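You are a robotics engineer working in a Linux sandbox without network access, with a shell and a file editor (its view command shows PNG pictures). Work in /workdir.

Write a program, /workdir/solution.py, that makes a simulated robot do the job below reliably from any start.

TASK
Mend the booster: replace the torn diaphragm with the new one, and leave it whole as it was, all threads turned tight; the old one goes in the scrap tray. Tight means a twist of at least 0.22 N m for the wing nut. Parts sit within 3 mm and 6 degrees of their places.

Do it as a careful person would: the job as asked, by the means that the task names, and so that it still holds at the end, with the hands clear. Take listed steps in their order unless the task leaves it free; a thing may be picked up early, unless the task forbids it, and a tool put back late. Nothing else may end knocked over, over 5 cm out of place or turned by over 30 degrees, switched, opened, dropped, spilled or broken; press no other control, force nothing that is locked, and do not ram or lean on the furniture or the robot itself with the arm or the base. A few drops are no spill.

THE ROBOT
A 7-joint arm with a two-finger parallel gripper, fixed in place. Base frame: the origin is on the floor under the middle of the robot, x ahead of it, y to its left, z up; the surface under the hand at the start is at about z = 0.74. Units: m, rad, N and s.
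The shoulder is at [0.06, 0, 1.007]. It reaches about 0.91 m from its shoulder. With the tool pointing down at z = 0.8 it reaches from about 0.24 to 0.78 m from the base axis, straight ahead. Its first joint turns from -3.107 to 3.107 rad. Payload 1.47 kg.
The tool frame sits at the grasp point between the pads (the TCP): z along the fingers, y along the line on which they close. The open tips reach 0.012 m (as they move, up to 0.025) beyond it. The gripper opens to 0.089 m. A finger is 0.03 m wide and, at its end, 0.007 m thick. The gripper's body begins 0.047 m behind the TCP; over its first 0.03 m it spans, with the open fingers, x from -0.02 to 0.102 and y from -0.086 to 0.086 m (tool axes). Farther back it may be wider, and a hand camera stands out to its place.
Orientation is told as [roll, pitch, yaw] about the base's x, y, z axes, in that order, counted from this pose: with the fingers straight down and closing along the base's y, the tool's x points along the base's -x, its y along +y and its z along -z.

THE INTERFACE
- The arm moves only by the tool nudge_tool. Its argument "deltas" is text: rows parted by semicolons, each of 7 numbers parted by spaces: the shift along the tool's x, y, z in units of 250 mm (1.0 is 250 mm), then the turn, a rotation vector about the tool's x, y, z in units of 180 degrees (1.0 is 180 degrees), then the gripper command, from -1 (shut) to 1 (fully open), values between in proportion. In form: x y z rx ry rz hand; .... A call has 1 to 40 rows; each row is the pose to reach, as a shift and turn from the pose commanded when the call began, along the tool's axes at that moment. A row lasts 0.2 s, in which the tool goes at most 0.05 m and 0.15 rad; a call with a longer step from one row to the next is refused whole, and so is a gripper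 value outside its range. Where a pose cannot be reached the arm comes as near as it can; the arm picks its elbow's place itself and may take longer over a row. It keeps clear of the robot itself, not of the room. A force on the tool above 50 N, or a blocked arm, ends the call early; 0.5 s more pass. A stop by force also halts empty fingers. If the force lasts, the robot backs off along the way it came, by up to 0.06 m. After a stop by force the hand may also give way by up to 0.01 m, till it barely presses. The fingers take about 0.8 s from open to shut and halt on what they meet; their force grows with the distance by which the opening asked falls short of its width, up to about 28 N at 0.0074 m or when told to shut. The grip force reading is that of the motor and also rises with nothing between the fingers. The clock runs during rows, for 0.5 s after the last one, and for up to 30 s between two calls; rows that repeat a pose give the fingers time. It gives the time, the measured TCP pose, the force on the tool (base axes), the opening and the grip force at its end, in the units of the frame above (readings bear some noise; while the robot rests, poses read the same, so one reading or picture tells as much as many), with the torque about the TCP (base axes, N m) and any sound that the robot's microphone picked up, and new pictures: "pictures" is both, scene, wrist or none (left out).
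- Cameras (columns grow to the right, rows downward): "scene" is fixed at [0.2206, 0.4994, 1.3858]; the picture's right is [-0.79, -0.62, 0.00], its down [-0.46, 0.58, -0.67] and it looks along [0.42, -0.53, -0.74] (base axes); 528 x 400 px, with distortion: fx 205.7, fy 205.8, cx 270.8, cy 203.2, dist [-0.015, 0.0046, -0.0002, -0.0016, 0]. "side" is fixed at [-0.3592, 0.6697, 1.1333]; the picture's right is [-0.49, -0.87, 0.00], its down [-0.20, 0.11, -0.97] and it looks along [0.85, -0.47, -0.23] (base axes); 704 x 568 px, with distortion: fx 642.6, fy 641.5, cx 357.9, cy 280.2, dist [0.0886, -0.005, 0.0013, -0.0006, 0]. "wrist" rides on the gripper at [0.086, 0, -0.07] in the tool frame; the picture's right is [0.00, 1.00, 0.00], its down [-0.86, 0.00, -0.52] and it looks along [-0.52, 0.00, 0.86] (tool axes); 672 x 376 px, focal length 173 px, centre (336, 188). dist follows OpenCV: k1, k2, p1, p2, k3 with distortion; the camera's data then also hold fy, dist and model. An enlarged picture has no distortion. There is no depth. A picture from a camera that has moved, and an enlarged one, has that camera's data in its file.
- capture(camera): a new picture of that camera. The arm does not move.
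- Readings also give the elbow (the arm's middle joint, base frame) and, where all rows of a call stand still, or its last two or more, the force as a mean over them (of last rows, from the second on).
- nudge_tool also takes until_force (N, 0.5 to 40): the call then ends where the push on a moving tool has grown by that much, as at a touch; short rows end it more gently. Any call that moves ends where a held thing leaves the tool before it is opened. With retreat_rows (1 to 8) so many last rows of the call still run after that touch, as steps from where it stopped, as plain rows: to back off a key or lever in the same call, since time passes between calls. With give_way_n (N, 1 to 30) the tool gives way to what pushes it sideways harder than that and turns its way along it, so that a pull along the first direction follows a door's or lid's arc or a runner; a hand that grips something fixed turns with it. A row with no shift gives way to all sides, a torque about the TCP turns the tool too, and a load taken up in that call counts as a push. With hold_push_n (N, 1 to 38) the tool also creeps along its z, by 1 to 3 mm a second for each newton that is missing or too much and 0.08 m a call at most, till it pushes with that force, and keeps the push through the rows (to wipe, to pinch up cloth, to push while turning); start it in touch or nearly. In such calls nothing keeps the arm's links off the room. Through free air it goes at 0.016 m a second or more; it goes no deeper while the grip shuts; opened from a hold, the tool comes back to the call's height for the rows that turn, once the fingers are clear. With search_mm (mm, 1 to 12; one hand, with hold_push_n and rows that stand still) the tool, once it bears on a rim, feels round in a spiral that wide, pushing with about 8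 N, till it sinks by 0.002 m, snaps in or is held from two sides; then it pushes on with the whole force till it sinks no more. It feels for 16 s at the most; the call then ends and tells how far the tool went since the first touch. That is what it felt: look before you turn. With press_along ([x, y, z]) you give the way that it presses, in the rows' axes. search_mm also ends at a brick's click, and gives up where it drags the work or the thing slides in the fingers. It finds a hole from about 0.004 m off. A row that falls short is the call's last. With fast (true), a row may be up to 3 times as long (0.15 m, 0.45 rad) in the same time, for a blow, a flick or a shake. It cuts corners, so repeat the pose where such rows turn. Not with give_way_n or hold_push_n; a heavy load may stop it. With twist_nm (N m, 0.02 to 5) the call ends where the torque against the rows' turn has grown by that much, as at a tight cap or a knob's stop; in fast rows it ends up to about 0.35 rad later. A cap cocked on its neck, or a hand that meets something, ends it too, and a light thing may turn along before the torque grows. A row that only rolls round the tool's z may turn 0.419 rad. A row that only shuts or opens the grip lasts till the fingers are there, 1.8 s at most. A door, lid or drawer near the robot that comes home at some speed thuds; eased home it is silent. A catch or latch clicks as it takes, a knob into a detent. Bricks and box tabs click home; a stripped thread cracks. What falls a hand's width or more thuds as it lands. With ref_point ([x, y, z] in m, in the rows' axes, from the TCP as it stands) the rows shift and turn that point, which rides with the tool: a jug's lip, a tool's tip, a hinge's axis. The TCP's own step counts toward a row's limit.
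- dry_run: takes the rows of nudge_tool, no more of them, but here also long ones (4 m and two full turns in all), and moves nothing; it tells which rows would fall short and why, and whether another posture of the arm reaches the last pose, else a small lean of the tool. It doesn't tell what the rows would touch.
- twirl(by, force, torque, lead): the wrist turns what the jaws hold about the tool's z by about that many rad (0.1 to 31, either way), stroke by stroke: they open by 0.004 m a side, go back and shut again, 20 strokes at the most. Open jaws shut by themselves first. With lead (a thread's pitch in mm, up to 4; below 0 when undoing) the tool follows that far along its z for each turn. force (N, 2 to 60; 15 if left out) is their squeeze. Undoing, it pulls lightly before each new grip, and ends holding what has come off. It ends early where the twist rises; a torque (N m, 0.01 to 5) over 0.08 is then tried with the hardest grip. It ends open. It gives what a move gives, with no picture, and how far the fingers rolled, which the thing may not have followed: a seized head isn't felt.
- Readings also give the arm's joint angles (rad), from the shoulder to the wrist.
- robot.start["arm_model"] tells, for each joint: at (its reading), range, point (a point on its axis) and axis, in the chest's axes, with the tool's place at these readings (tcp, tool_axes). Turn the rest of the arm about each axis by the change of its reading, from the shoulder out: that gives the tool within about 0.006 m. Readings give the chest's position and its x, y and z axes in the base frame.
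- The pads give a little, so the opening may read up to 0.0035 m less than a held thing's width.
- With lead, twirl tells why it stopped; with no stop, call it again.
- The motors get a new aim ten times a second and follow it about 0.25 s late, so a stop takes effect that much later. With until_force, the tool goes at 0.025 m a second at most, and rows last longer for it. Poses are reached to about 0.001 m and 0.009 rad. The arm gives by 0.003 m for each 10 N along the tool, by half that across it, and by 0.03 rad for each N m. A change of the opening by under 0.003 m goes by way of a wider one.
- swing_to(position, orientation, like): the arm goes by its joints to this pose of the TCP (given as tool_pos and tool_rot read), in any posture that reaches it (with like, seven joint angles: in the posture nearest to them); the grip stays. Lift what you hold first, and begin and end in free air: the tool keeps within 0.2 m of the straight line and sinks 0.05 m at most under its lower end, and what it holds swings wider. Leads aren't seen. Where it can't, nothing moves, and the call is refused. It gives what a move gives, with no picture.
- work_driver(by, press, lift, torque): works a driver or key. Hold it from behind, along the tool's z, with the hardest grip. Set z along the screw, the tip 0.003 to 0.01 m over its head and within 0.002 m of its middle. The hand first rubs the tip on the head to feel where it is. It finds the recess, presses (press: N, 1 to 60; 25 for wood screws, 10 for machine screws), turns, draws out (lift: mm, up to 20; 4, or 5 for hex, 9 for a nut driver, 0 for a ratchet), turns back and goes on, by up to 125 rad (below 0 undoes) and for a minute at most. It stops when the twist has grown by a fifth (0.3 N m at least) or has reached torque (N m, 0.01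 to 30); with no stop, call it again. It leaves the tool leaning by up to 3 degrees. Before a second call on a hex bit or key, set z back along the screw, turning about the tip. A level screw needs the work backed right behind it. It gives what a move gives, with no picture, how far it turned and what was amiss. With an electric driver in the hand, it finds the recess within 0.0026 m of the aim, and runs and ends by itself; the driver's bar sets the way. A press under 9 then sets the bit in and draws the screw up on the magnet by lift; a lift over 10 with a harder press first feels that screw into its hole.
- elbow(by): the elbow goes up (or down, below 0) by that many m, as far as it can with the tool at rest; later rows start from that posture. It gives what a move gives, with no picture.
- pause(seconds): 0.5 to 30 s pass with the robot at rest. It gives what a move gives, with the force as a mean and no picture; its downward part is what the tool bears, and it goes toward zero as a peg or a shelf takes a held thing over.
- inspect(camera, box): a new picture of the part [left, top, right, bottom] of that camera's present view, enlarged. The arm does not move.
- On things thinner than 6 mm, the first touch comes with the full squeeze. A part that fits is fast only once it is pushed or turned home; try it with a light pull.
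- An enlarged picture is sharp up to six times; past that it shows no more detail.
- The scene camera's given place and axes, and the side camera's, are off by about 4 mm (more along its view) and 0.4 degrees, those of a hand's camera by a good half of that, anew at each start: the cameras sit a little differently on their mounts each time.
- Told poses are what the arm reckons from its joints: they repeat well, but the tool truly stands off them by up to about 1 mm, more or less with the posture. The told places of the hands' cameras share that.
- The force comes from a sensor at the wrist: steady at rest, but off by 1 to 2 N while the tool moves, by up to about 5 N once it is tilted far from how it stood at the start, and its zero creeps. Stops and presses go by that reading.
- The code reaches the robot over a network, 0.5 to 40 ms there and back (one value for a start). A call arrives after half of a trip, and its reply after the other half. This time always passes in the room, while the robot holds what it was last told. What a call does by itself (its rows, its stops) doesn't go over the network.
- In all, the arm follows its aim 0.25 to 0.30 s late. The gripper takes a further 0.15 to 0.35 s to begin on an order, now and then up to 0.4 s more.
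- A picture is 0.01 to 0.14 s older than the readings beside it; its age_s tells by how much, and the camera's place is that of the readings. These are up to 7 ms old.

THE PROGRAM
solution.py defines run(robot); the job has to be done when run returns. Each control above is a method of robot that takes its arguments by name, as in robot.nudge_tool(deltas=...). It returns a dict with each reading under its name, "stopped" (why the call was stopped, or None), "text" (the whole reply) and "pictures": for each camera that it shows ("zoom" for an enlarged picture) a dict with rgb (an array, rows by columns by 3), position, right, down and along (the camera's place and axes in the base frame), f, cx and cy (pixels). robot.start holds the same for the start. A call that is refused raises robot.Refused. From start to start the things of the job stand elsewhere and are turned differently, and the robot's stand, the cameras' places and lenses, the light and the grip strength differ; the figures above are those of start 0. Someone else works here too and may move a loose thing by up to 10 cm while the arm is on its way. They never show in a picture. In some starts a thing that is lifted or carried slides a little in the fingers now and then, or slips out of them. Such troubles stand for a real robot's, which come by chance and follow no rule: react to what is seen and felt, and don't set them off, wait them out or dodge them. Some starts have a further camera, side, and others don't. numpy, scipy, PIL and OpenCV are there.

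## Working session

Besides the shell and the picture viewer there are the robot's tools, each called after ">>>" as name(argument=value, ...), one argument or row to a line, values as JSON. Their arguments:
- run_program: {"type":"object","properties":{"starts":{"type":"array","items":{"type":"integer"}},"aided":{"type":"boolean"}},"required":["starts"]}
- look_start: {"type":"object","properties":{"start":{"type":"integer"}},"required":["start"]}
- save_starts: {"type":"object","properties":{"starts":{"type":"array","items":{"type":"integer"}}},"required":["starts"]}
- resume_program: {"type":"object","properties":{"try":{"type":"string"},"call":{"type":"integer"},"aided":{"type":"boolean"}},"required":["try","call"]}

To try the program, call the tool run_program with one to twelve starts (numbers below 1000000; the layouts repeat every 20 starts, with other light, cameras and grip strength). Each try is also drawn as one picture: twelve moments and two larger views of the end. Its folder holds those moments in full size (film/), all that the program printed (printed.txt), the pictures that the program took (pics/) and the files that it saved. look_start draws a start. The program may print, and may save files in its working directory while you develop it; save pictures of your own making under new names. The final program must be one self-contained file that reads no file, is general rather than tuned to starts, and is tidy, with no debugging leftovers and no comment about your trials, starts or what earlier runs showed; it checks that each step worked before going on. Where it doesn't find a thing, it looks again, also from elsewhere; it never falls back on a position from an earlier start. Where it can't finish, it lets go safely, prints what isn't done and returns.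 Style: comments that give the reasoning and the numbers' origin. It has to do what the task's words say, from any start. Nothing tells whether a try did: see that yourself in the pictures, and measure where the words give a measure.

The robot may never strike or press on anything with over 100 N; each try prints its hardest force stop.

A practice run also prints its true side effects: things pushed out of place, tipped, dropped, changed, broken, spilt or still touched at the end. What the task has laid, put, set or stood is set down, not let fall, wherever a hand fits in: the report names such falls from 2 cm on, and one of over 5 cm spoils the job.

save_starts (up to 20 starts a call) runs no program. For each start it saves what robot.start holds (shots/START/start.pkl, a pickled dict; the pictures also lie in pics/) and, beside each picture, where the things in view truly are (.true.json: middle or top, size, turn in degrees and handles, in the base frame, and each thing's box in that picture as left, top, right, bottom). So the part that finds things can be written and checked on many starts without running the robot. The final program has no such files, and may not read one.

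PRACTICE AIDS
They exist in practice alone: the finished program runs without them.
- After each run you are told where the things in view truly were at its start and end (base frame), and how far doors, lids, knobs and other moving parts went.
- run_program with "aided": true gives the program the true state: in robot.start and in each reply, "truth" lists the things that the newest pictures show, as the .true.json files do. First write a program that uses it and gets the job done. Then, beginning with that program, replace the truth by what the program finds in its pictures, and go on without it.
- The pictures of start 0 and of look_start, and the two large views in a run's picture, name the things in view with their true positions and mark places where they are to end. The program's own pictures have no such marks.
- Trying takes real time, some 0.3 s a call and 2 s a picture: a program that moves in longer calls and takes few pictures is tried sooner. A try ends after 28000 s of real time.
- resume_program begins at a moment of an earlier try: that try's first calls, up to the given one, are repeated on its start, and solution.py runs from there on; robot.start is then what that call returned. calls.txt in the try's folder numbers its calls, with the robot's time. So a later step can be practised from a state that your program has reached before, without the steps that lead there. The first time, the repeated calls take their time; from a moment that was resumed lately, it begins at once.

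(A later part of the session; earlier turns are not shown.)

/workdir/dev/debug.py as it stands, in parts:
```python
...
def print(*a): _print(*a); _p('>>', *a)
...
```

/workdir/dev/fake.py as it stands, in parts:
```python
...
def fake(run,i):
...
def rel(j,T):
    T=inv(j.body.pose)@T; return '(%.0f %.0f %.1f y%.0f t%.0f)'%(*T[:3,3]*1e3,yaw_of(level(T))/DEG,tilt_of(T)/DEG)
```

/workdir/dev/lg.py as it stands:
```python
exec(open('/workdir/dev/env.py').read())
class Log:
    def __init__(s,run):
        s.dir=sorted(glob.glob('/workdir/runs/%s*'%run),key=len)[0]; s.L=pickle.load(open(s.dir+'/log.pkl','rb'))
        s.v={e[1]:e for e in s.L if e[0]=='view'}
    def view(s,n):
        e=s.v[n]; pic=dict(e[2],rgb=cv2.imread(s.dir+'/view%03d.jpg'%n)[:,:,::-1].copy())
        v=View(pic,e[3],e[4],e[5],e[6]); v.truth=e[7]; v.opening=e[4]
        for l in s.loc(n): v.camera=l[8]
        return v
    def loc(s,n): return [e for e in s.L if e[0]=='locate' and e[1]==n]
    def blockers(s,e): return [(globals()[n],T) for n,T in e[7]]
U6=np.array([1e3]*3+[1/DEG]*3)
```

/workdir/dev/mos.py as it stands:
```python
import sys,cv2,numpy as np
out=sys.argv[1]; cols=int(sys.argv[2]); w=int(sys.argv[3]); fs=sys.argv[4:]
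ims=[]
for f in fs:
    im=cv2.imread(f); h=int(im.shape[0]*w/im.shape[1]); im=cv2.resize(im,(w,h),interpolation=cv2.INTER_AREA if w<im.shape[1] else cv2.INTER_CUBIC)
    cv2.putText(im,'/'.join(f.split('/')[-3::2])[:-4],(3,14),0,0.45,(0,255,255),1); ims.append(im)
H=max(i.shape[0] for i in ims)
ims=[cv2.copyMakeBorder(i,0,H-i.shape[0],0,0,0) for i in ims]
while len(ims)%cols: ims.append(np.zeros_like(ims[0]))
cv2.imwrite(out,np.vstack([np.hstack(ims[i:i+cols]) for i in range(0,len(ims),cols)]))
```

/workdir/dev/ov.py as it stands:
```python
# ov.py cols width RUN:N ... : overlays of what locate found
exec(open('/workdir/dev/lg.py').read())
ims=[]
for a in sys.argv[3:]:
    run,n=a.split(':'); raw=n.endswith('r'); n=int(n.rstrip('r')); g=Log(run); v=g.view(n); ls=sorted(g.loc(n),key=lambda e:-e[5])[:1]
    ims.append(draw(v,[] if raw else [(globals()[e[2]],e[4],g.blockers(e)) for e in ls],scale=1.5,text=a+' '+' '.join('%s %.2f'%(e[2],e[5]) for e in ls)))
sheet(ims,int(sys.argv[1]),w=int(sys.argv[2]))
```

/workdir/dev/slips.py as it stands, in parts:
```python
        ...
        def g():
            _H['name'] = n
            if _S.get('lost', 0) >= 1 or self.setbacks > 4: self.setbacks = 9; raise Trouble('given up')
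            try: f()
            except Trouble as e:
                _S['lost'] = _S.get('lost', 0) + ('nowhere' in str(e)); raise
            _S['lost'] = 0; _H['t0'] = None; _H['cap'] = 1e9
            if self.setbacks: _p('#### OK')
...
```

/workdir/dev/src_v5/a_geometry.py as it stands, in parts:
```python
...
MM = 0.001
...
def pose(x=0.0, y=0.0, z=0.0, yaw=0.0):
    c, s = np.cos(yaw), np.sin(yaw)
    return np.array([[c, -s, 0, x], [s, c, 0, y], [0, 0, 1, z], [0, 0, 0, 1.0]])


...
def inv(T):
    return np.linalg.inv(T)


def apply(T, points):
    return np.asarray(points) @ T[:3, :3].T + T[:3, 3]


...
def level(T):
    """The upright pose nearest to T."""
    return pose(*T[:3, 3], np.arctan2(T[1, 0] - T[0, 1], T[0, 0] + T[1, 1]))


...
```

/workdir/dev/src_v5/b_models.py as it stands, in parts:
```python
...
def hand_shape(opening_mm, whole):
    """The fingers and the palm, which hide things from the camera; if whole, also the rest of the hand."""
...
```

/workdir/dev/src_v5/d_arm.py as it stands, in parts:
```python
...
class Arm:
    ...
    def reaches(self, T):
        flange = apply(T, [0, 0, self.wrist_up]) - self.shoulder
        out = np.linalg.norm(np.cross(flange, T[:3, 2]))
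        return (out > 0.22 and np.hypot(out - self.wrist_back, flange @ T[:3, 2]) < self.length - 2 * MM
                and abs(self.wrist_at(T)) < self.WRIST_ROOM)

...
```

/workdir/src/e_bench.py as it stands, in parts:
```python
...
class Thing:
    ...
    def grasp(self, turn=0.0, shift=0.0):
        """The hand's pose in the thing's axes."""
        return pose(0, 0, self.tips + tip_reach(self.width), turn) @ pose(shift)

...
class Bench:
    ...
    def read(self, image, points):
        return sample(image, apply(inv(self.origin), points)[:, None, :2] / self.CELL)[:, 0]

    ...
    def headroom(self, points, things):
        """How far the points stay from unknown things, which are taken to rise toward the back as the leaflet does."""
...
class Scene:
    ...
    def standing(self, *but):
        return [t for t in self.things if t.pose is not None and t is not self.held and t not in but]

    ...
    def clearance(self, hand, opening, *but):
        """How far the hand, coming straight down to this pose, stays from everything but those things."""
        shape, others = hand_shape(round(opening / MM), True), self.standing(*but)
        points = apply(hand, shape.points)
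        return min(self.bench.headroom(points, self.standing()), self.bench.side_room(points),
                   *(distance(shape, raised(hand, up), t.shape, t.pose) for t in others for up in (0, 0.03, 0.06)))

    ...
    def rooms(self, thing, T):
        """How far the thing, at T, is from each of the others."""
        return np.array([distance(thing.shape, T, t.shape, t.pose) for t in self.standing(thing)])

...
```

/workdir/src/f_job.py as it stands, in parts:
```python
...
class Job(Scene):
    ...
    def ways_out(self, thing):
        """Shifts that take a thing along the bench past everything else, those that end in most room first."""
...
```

```bash
cd /workdir && grep -n "DROP pump head from (-79" -A70 runs/029_start8/log.txt | cut -c1-190 | grep -v "q0\.[0-3].*moved"| head -32; echo; grep -n "DROP first" -A200 runs/029_start15/log.txt | cut -c1-190 | grep -v "q0\.[0-4].*moved" | head -50
```

```text
304: 702.3 c341     #### DROP pump head from (-79.2 -39.4 231.2 y-90.2 t0.2)
305- 702.3 c341 >> Could not put on the pump head: practice drop
306- 702.3 c341 let_go 
307- 704.9 c343 put_on pump head
308- 704.9 c343   find pump head
314- 708.1 c345         locate v69 HEAD (-93.8 -32.7 2.7 y118.6 t6.8) q0.75 moved [-1.   -1.16 -1.29 -6.    3.16  2.14]
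315- 724.9 c347         locate v70 HEAD (-93.3 -32.9 3.2 y118.6 t7.0) q0.78 moved [-0.37 -0.37  0.44 -0.13  0.18  0.01]
316- 724.9 c347     recognise pump head (-79.3 -39.3 0.0 y44.9 t0.0)   ->  (-93.4 -32.7 3.6 y118.6 t6.9) mid[-95. -33.  19.] q0.00 truth [-96. -33.  20.] t7
317- 731.6 c349     patches v71 [(55, [-95.0, -36.0])]
318- 734.9 c351         locate v72 HEAD (-95.0 -33.2 0.0 y117.3 t0.0) q0.40 moved [ 2.68  3.4   0.    0.    0.   72.4 ]
323- 734.9 c351         locate v72 HEAD (-93.4 -33.0 2.8 y118.6 t6.8) q0.77 moved [-0.61 -1.55 -1.25 -6.01  3.29  1.31]
324- 751.6 c353         locate v73 HEAD (-93.0 -32.8 3.3 y118.5 t7.1) q0.76 moved [-0.04 -0.5   0.5  -0.22  0.17 -0.1 ]
325- 751.6 c353     recognise pump head (-94.5 -37.5 0.0 y44.9 t0.0)   ->  (-93.1 -33.0 3.3 y118.5 t7.0) mid[-95. -33.  19.] q0.00 truth [-96. -33.  20.] t7
326- 751.6 c353       locate v71 HEAD (-95.0 -32.9 0.0 y117.3 t0.0) q0.54 moved [ 0.42  1.78  0.    0.    0.   -2.65]
332- 751.6 c353       locate v71 HEAD (-88.1 -28.9 31.8 y0.0 t180.0) q0.40 moved [6.1  0.44 0.   0.   0.   0.58]
346- 761.1 c355     patches v74 [(60, [-94.0, -36.0]), (1, [-129.0, 9.0])]
351- 764.4 c357     recognise pump head (-129.0 9.0 0.0 y44.9 t0.0)   ->  (-128.7 9.2 0.0 y44.3 t0.0) mid[-129.    9.   16.] q0.00 truth [-96. -33.  20.] t7
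352- 764.4 c357       locate v74 HEAD (-95.3 -33.3 0.0 y117.6 t0.0) q0.57 moved [ 0.23  2.31  0.    0.    0.   -2.4 ]
371- 764.4 c357       locate v74 HEAD (17.9 -174.3 33.1 y131.7 t132.0) q0.46 moved [-1.58  0.21  0.    0.    0.   -0.28]
372- 774.9 c360     patches v76 [(60, [-97.0, -36.0]), (1, [-135.0, 243.0]), (42, [-158.0, 300.0])]

51: 156.9 c66      #### DROP first wing nut from (-42.0 -25.5 210.5 y5.5 t0.1)
52- 156.9 c66  >> Could not take off the first wing nut: practice drop
53- 156.9 c66  let_go 
54- 159.5 c68  take_off first wing nut
55- 159.5 c68    find first wing nut
64- 162.4 c72      recognise first wing nut (-42.0 -25.5 0.0 y45.0 t0.0)   ->  (-44.1 -49.3 7.9 y117.0 t92.0) mid[-37. -42.   8.] q0.00 truth [-11. -63.   7.] t90 [ 35.   0. 157.] t0
70- 176.5 c74          locate v13 NUT (-62.2 0.8 152.8 y97.7 t64.5) q0.52 moved [ -6.35  -6.78   1.31 -15.05  33.55 -29.14]
71- 176.5 c74          locate v13 NUT (-61.3 1.1 150.8 y95.2 t64.7) q0.52 moved [-2.52 -2.41  0.24 -9.8  50.6  10.11]
73- 190.3 c76      recognise first wing nut (-36.0 0.0 146.0 y0.0 t0.0)   ->  (-61.1 1.2 150.4 y94.2 t64.6) mid[-51.   1. 155.] q0.31 truth [-11. -63.   7.] t90 [ 35.   0. 157.] t0
76- 194.8 c78      recognise first wing nut (-36.0 0.0 154.0 y0.0 t0.0)   ->  (-36.0 4.0 136.1 y43.6 t12.9) mid[-38.   3. 147.] q0.00 truth [-11. -63.   7.] t90 [ 35.   0. 157.] t0
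77- 204.9 c80      patches v16 [(8, [-9.0, -61.0])]
81- 208.2 c82          locate v17 NUT (-0.5 -63.6 7.9 y-111.5 t92.0) q0.66 moved [  0.66  -2.68   0.     0.     0.   -48.42]
83- 212.5 c84          locate v18 NUT (-0.4 -64.0 7.5 y-109.4 t90.7) q0.80 moved [-0.01 -0.62 -0.14 -2.68  1.31 -0.69]
84- 212.5 c84      recognise first wing nut (-13.5 -61.5 0.0 y45.0 t0.0)   ->  (-0.9 -63.7 8.6 y-111.0 t90.1) mid[-12. -63.   9.] q0.30 truth [-11. -63.   7.] t90 [ 35.   0. 157.] t0
86- 212.5 c84        locate v16 NUT (5.3 -27.1 0.0 y165.7 t0.0) q0.53 moved [ 1.79 -0.69  0.    0.    0.    0.69]
90- 218.3 c86          locate v19 NUT (-5.9 -16.3 0.0 y131.6 t0.0) q0.53 moved [ 13.5   -7.7    0.     0.     0.   -34.06]
91- 218.3 c86          locate v19 NUT (11.8 -23.7 21.3 y-166.0 t180.0) q0.53 moved [-5.49 -4.83  0.    0.    0.   29.51]
92- 218.3 c86          locate v19 NUT (21.6 -30.6 7.9 y-154.6 t92.0) q0.81 moved [-12.73 -10.42   0.     0.     0.   111.75]
93- 218.3 c86          locate v19 NUT (11.5 -28.7 7.9 y142.9 t92.0) q0.59 moved [ -7.35 -10.48   0.     0.     0.    85.23]
95- 218.3 c86          locate v19 NUT (3.0 -26.0 8.1 y165.8 t61.0) q0.74 moved [ -2.24 -10.95   3.72 -28.27  32.35  -0.45]
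96- 218.3 c86          locate v19 NUT (22.1 -30.1 11.6 y-152.5 t90.4) q0.87 moved [-0.65  0.19  0.01 -0.48  1.57  1.62]
97- 218.3 c86      recognise first wing nut (5.3 -27.1 0.0 y165.7 t0.0)   ->  (-5.9 -16.3 0.0 y131.6 t0.0) mid[ -6. -16.  11.] q0.00 truth [-11. -63.   7.] t90 [ 35.   0. 157.] t0
98- 226.8 c88          locate v20 NUT (6.0 20.5 0.0 y27.5 t0.0) q0.67 moved [  7.84 -12.32   0.     0.     0.    -1.3 ]
103- 226.8 c88          locate v20 NUT (-13.1 28.4 4.3 y8.6 t72.7) q0.61 moved [ -1.     5.06  -1.93  30.36  36.47 -28.43]
104- 226.8 c88          locate v20 NUT (14.6 22.1 10.9 y-6.6 t30.9) q0.78 moved [  8.4   -2.57   6.86   0.93  31.34 -33.31]
105- 226.8 c88      recognise first wing nut (-6.8 27.6 0.0 y28.8 t0.0)   ->  (6.0 20.5 0.0 y27.5 t0.0) mid[ 6. 21. 11.] q0.00 truth [-11. -63.   7.] t90 [ 35.   0. 157.] t0
112- 226.8 c88        locate v16 NUT (-0.9 -64.7 7.9 y-81.5 t92.0) q0.55 moved [-2.72  2.58  0.    0.    0.    5.45]
116- 226.8 c88        locate v16 NUT (-0.6 -64.2 7.9 y-110.9 t92.0) q0.62 moved [-1.79 -0.17  0.    0.    0.   -2.88]
121- 226.8 c88        locate v16 NUT (1.4 -66.0 11.3 y-92.3 t116.0) q0.57 moved [-0.18 -2.16  0.    0.    0.   -2.32]
126- 243.5 c90      patches v21 []
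157- 254.1 c92      recognise first wing nut (23.2 -99.7 0.0 y120.7 t0.0)   ->  (23.8 -76.1 11.3 y55.4 t116.0) mid[ 32. -82.   7.] q0.00 truth [-11. -63.   7.] t90 [ 35.   0. 157.] t0
158- 258.4 c94      patches v23 [(8, [-9.0, -61.0])]
164- 262.7 c96          locate v24 NUT (-10.8 -15.9 0.0 y129.7 t0.0) q0.61 moved [  3.39  -9.42   0.     0.     0.   -42.26]
166- 262.7 c96          locate v24 NUT (7.4 -31.4 7.9 y-165.4 t92.0) q0.80 moved [-15.99  -7.27   0.     0.     0.    94.67]
167- 262.7 c96          locate v24 NUT (10.3 -31.6 7.9 y157.0 t92.0) q0.81 moved [-19.19  -7.42   0.     0.     0.    93.07]
168- 262.7 c96          locate v24 NUT (-23.1 -9.6 11.3 y90.6 t116.0) q0.60 moved [  8.22 -15.22   0.     0.     0.     8.7 ]
169- 262.7 c96          locate v24 NUT (22.0 -31.1 4.3 y-135.1 t86.4) q0.89 moved [ -1.34  10.13  -5.91 -22.74   3.92   8.12]
170- 262.7 c96          locate v24 NUT (11.8 -31.6 11.8 y161.4 t90.2) q0.72 moved [-0.42  0.85  0.23 -3.62  1.74  0.71]
171- 262.7 c96      recognise first wing nut (-8.8 -25.7 0.0 y171.9 t0.0)   ->  (-10.8 -15.9 0.0 y129.7 t0.0) mid[-11. -16.  11.] q0.00 truth [-11. -63.   7.] t90 [ 35.   0. 157.] t0
177- 262.7 c96        locate v23 NUT (-1.3 -66.5 7.9 y-85.8 t92.0) q0.58 moved [-1.13  1.19  0.    0.    0.    1.19]
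182- 262.7 c96        locate v23 NUT (-1.2 -63.6 7.9 y-110.0 t92.0) q0.66 moved [-0.91 -0.51  0.    0.    0.   -2.  ]
188- 262.7 c96        locate v23 NUT (-2.3 -63.0 11.3 y-92.4 t116.0) q0.61 moved [-3.13  2.02  0.    0.    0.   12.65]
192- 280.3 c98      patches v25 []
225- 291.4 c100     recognise first wing nut (76.5 -23.3 0.0 y63.7 t0.0)   ->  (67.4 -40.6 30.9 y149.3 t149.5) mid[ 66. -35.  22.] q0.00 truth [-11. -63.   7.] t90 [ 35.   0. 157.] t0
233- 308.8 c103     recognise first wing nut (-73.9 -36.5 0.0 y-73.4 t0.0)   ->  (-58.3 -41.8 0.0 y-143.6 t0.0) mid[-58. -42.  11.] q0.00 truth [-11. -63.   7.] t90 [ 35.   0. 157.] t0
234- 323.6 c105     patches v28 [(29, [-241.0, 206.0])]
242- 326.9 c107     recognise first wing nut (-243.0 204.0 0.0 y45.0 t0.0)   ->  (-244.4 221.7 21.3 y-90.0 t180.0) mid[-244.  222.   11.] q0.00 truth [-11. -63.   7.] t90 [ 35.   0. 157.] t0
```

```bash
cd /workdir && python3 dev/ov.py 3 640 029_start12:73 029_start12:74 029_start12:75 029_start15:17 029_start15:18 029_start17:48 029_start8:69 029_start8:70 029_start9:26; grep -n "DROP clamp" -A22 runs/029_start9/log.txt | cut -c1-190
```

```text
103: 314.2 c133     #### DROP clamp bar from (-12.7 -12.8 209.3 y-157.4 t0.2)
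104- 314.2 c133 >> Could not take off the clamp bar: practice drop
105- 314.2 c133 let_go 
106- 316.8 c135 take_off clamp bar
107- 316.8 c135   find clamp bar
108- 322.9 c138       locate v20 BAR (-20.2 -21.4 0.0 y6.5 t0.0) q0.14 moved [-10.    -5.12   0.     0.     0.   -16.24]
109- 322.9 c139         locate v21 BAR (10.2 -13.4 0.0 y136.3 t0.0) q0.21 moved [ 15.93 -16.86   0.     0.     0.    91.09]
110- 322.9 c139         locate v21 BAR (-25.1 -3.3 9.9 y137.5 t90.0) q0.23 moved [   3.22   15.55    0.     -0.     -0.   -177.71]
111- 322.9 c139         locate v21 BAR (10.4 -12.8 4.1 y135.9 t0.9) q0.22 moved [ 0.27 -0.52  0.12  0.51  0.8  -0.42]
112- 322.9 c139         locate v21 BAR (-25.0 -3.1 13.0 y137.2 t90.6) q0.23 moved [-0.14 -0.02 -0.99 -0.   -0.6  -0.28]
113- 322.9 c139     recognise clamp bar (-12.9 -12.8 0.0 y45.2 t0.0)   ->  (10.2 -13.4 0.0 y136.3 t0.0) mid[ 10. -13.   5.] q0.00 truth [ 17. -30. 133.] t13
114- 338.6 c142         locate v22 BAR (2.8 -18.5 136.0 y66.4 t0.0) q0.32 moved [  2.8  -18.51   0.     0.     0.    66.37]
115- 338.6 c142         locate v22 BAR (-10.3 9.8 145.9 y3.6 t90.0) q0.22 moved [-10.02   4.84   0.     0.     0.    93.62]
116- 338.6 c142         locate v22 BAR (-10.3 9.5 150.0 y3.9 t90.0) q0.24 moved [-0.37 -0.    0.11 -0.06 -0.01  0.2 ]
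117- 338.6 c142         locate v22 BAR (8.1 -12.5 143.9 y58.2 t45.2) q0.53 moved [  7.62  -2.4    3.92  20.65 -40.24  -7.71]
118- 353.7 c144         locate v23 BAR (17.0 -15.6 149.1 y70.2 t34.2) q0.24 moved [ 5.95 -6.84  5.85 -1.78 11.54 10.59]
119- 353.7 c144     recognise clamp bar (0.0 0.0 136.0 y-0.0 t0.0)   ->  (8.3 -12.3 144.3 y58.2 t45.6) mid[  8. -16. 148.] q0.35 truth [ 17. -30. 133.] t13
120- 360.5 c146         locate v24 BAR (-12.0 -2.2 152.3 y1.5 t19.6) q0.26 moved [-12.03  -2.22   8.34  -3.65 -19.27   1.53]
121- 360.5 c146         locate v24 BAR (-25.0 -18.6 156.8 y12.4 t35.0) q0.29 moved [-12.69 -16.17   3.8   29.27  -6.75   5.45]
122- 360.5 c146     recognise clamp bar (0.0 0.0 144.0 y-0.0 t0.0)   ->  (-25.0 -18.6 156.8 y12.4 t35.0) mid[-27. -21. 161.] q0.00 truth [ 17. -30. 133.] t13
123- 371.2 c148         locate v25 BAR (-10.6 -6.1 180.2 y-2.7 t34.9) q0.26 moved [-10.58  -6.09  16.25 -26.78 -22.32  -2.6 ]
124- 371.2 c148         locate v25 BAR (-14.7 -18.5 182.8 y1.0 t15.7) q0.56 moved [ -4.86 -11.05  -5.27  15.24  11.59   3.41]
125- 371.2 c148     recognise clamp bar (0.0 0.0 164.0 y-0.0 t0.0)   ->  (-10.6 -6.1 180.2 y-2.7 t34.9) mid[-12.  -4. 184.] q0.00 truth [ 17. -30. 133.] t13
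```

View /workdir/v/a.png

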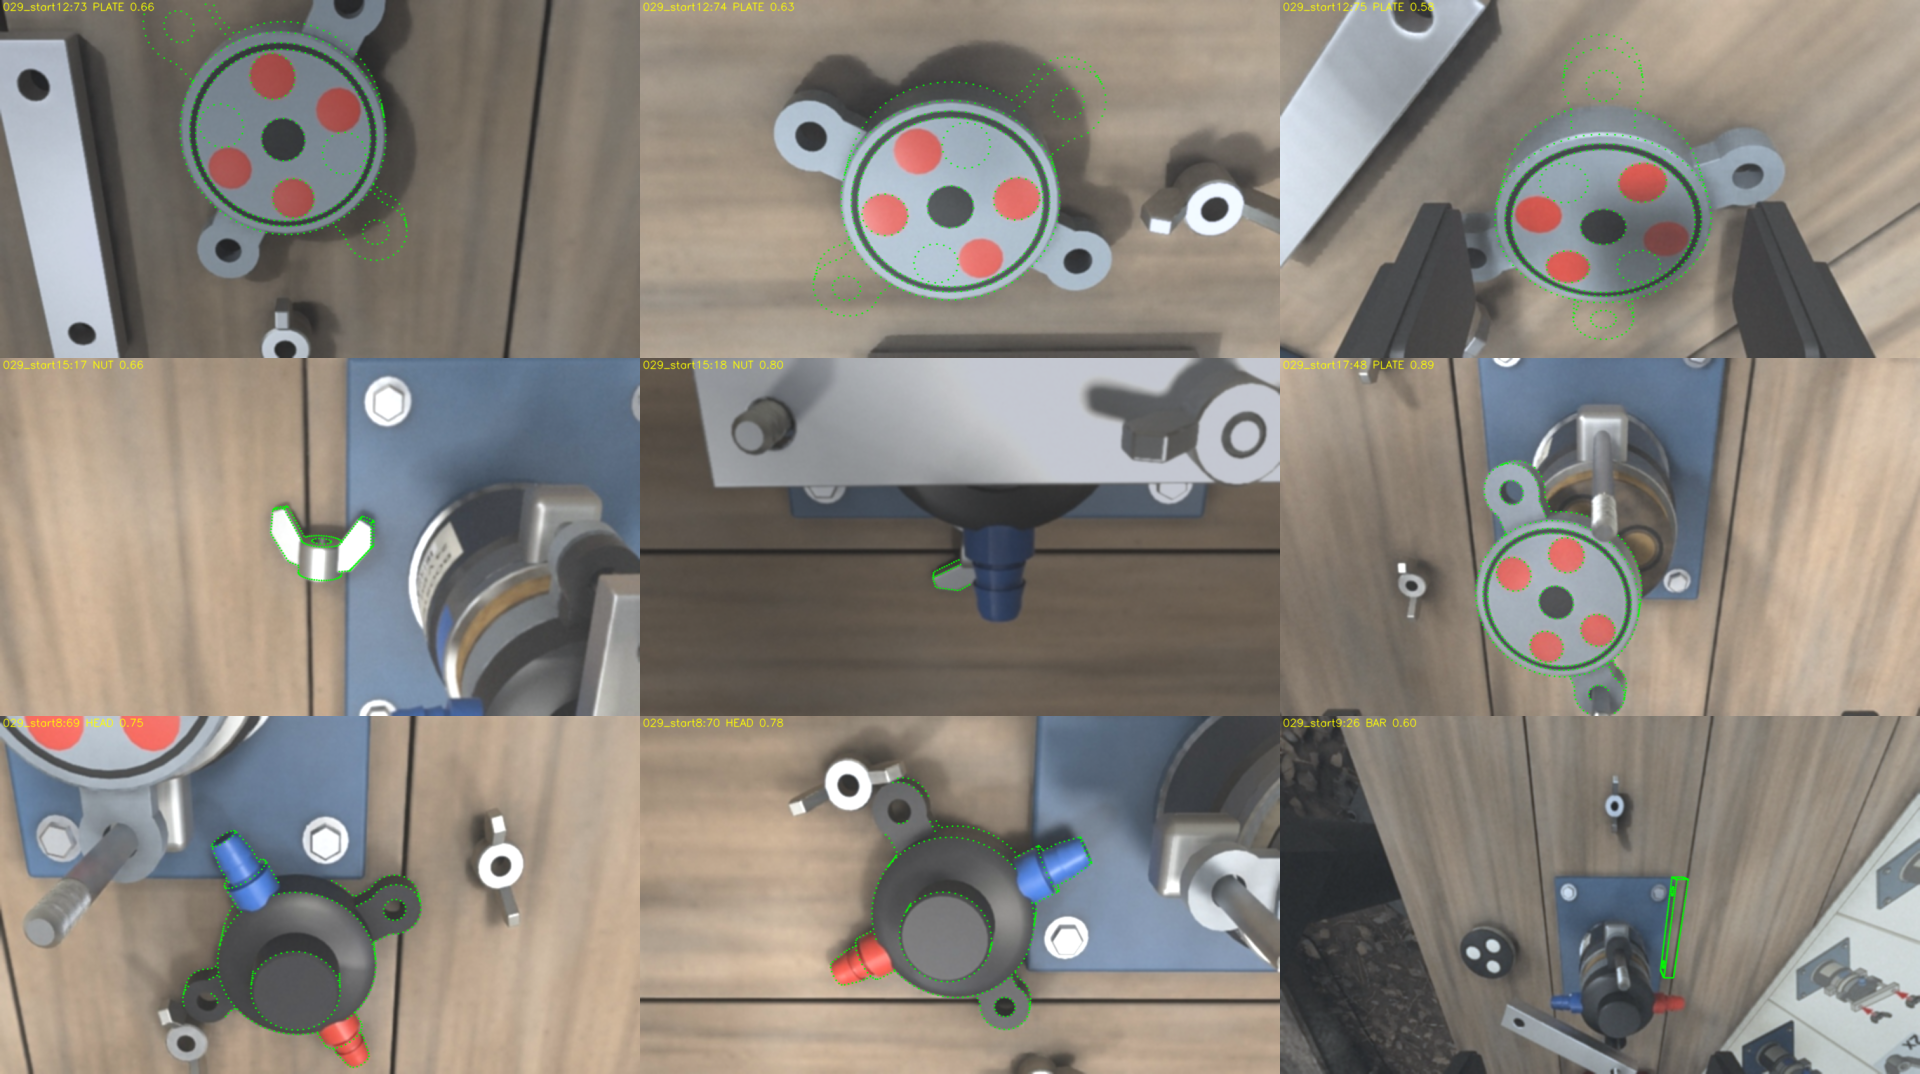

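```bash
cd /workdir && export OMP_NUM_THREADS=1 && grep -h "recognise clamp" runs/029_start13/log.txt runs/029_start16/log.txt | grep -v q0.00 | cut -c1-170 | sed -n '1p;$p'; cat > /tmp/b.py <<'E'
exec(open('/workdir/dev/fake.py').read())
for run in ('029_start13','029_start16'):
    j=fake(run,3); g=Log(run)
    e=[e for e in g.L if e[0]=='locate' and e[2]=='BAR' and e[5]>0.55][-1]; j.bar.pose=e[4]; j.setbacks=1
    print(run,rel(j,j.bar.pose),'rooms',j.rooms(j.bar,j.bar.pose)*1e3)
    for flip in (0,np.pi):
      for sh in (0,-36,36):
        h=level(j.bar.pose)@j.bar.grasp(flip,sh*MM); pts=apply(h,hand_shape(29,True).points)
        print('  grasp',flip,sh,j.arm.reaches(h),'clear %.1f head %.1f'%(j.clearance(h,0.029,j.bar)*1e3,j.bench.headroom(pts,j.standing())*1e3))
    w=j.ways_out(j.bar); print(len(w),[(apply(inv(j.body.pose),j.body.pose[:3,3]+s)[:2]*1e3).round() for s in w[:12]])
E
python3 /tmp/b.py; python3 dev/mos.py v/a.png 2 900 runs/029_start13/view030.jpg runs/029_start16/view033.jpg runs/029_start16/bench.png runs/029_start13/bench.png
```

```text
 403.9 c153     recognise clamp bar (6.0 54.0 0.0 y90.2 t0.0)   ->  (4.3 54.4 6.9 y166.4 t6.3) mid[ 4. 55. 12.] q0.84 truth [ 5. 55. 11.] t7
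 421.7 c169     recognise clamp bar (-171.0 123.0 0.0 y90.3 t0.0)   ->  (-181.6 119.9 0.0 y-174.8 t0.0) mid[-182.  120.    5.] q0.81 truth [-182.  120.    5.] t0
029_start13 (5 54 6.9 y-14 t6) rooms [  0.3964 110.7299  48.5867  31.1917  64.7593  77.7753 101.8029  96.5737]
  grasp 0 0 True clear -27.6 head 46.3
  grasp 0 -36 True clear -8.1 head 16.7
  grasp 0 36 True clear -16.5 head 33.0
  grasp 3.141592653589793 0 True clear -27.6 head 46.3
  grasp 3.141592653589793 -36 True clear -16.5 head 33.0
  grasp 3.141592653589793 36 True clear -8.1 head 16.7
0 []
029_start16 (-181 122 0.0 y5 t0) rooms [ 81.1778 303.9301 143.9194  90.1915 125.4194 123.7189 186.3443 260.4293]
  grasp 0 0 False clear 56.7 head 56.7
  grasp 0 -36 False clear 47.4 head 68.7
  grasp 0 36 False clear 34.3 head 44.1
  grasp 3.141592653589793 0 False clear 56.7 head 56.7
  grasp 3.141592653589793 -36 False clear 34.3 head 44.1
  grasp 3.141592653589793 36 False clear 47.4 head 68.7
83 [array([ 10., -28.]), array([ 19., -23.]), array([-19., -23.]), array([-10., -28.]), array([  0., -30.]), array([ 14., -38.]), array([ 26., -30.]), array([ 35., -20.]), array([-26., -31.]), array([-13., -38.]), array([  0., -40.]), array([ 26., -15.])]
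```

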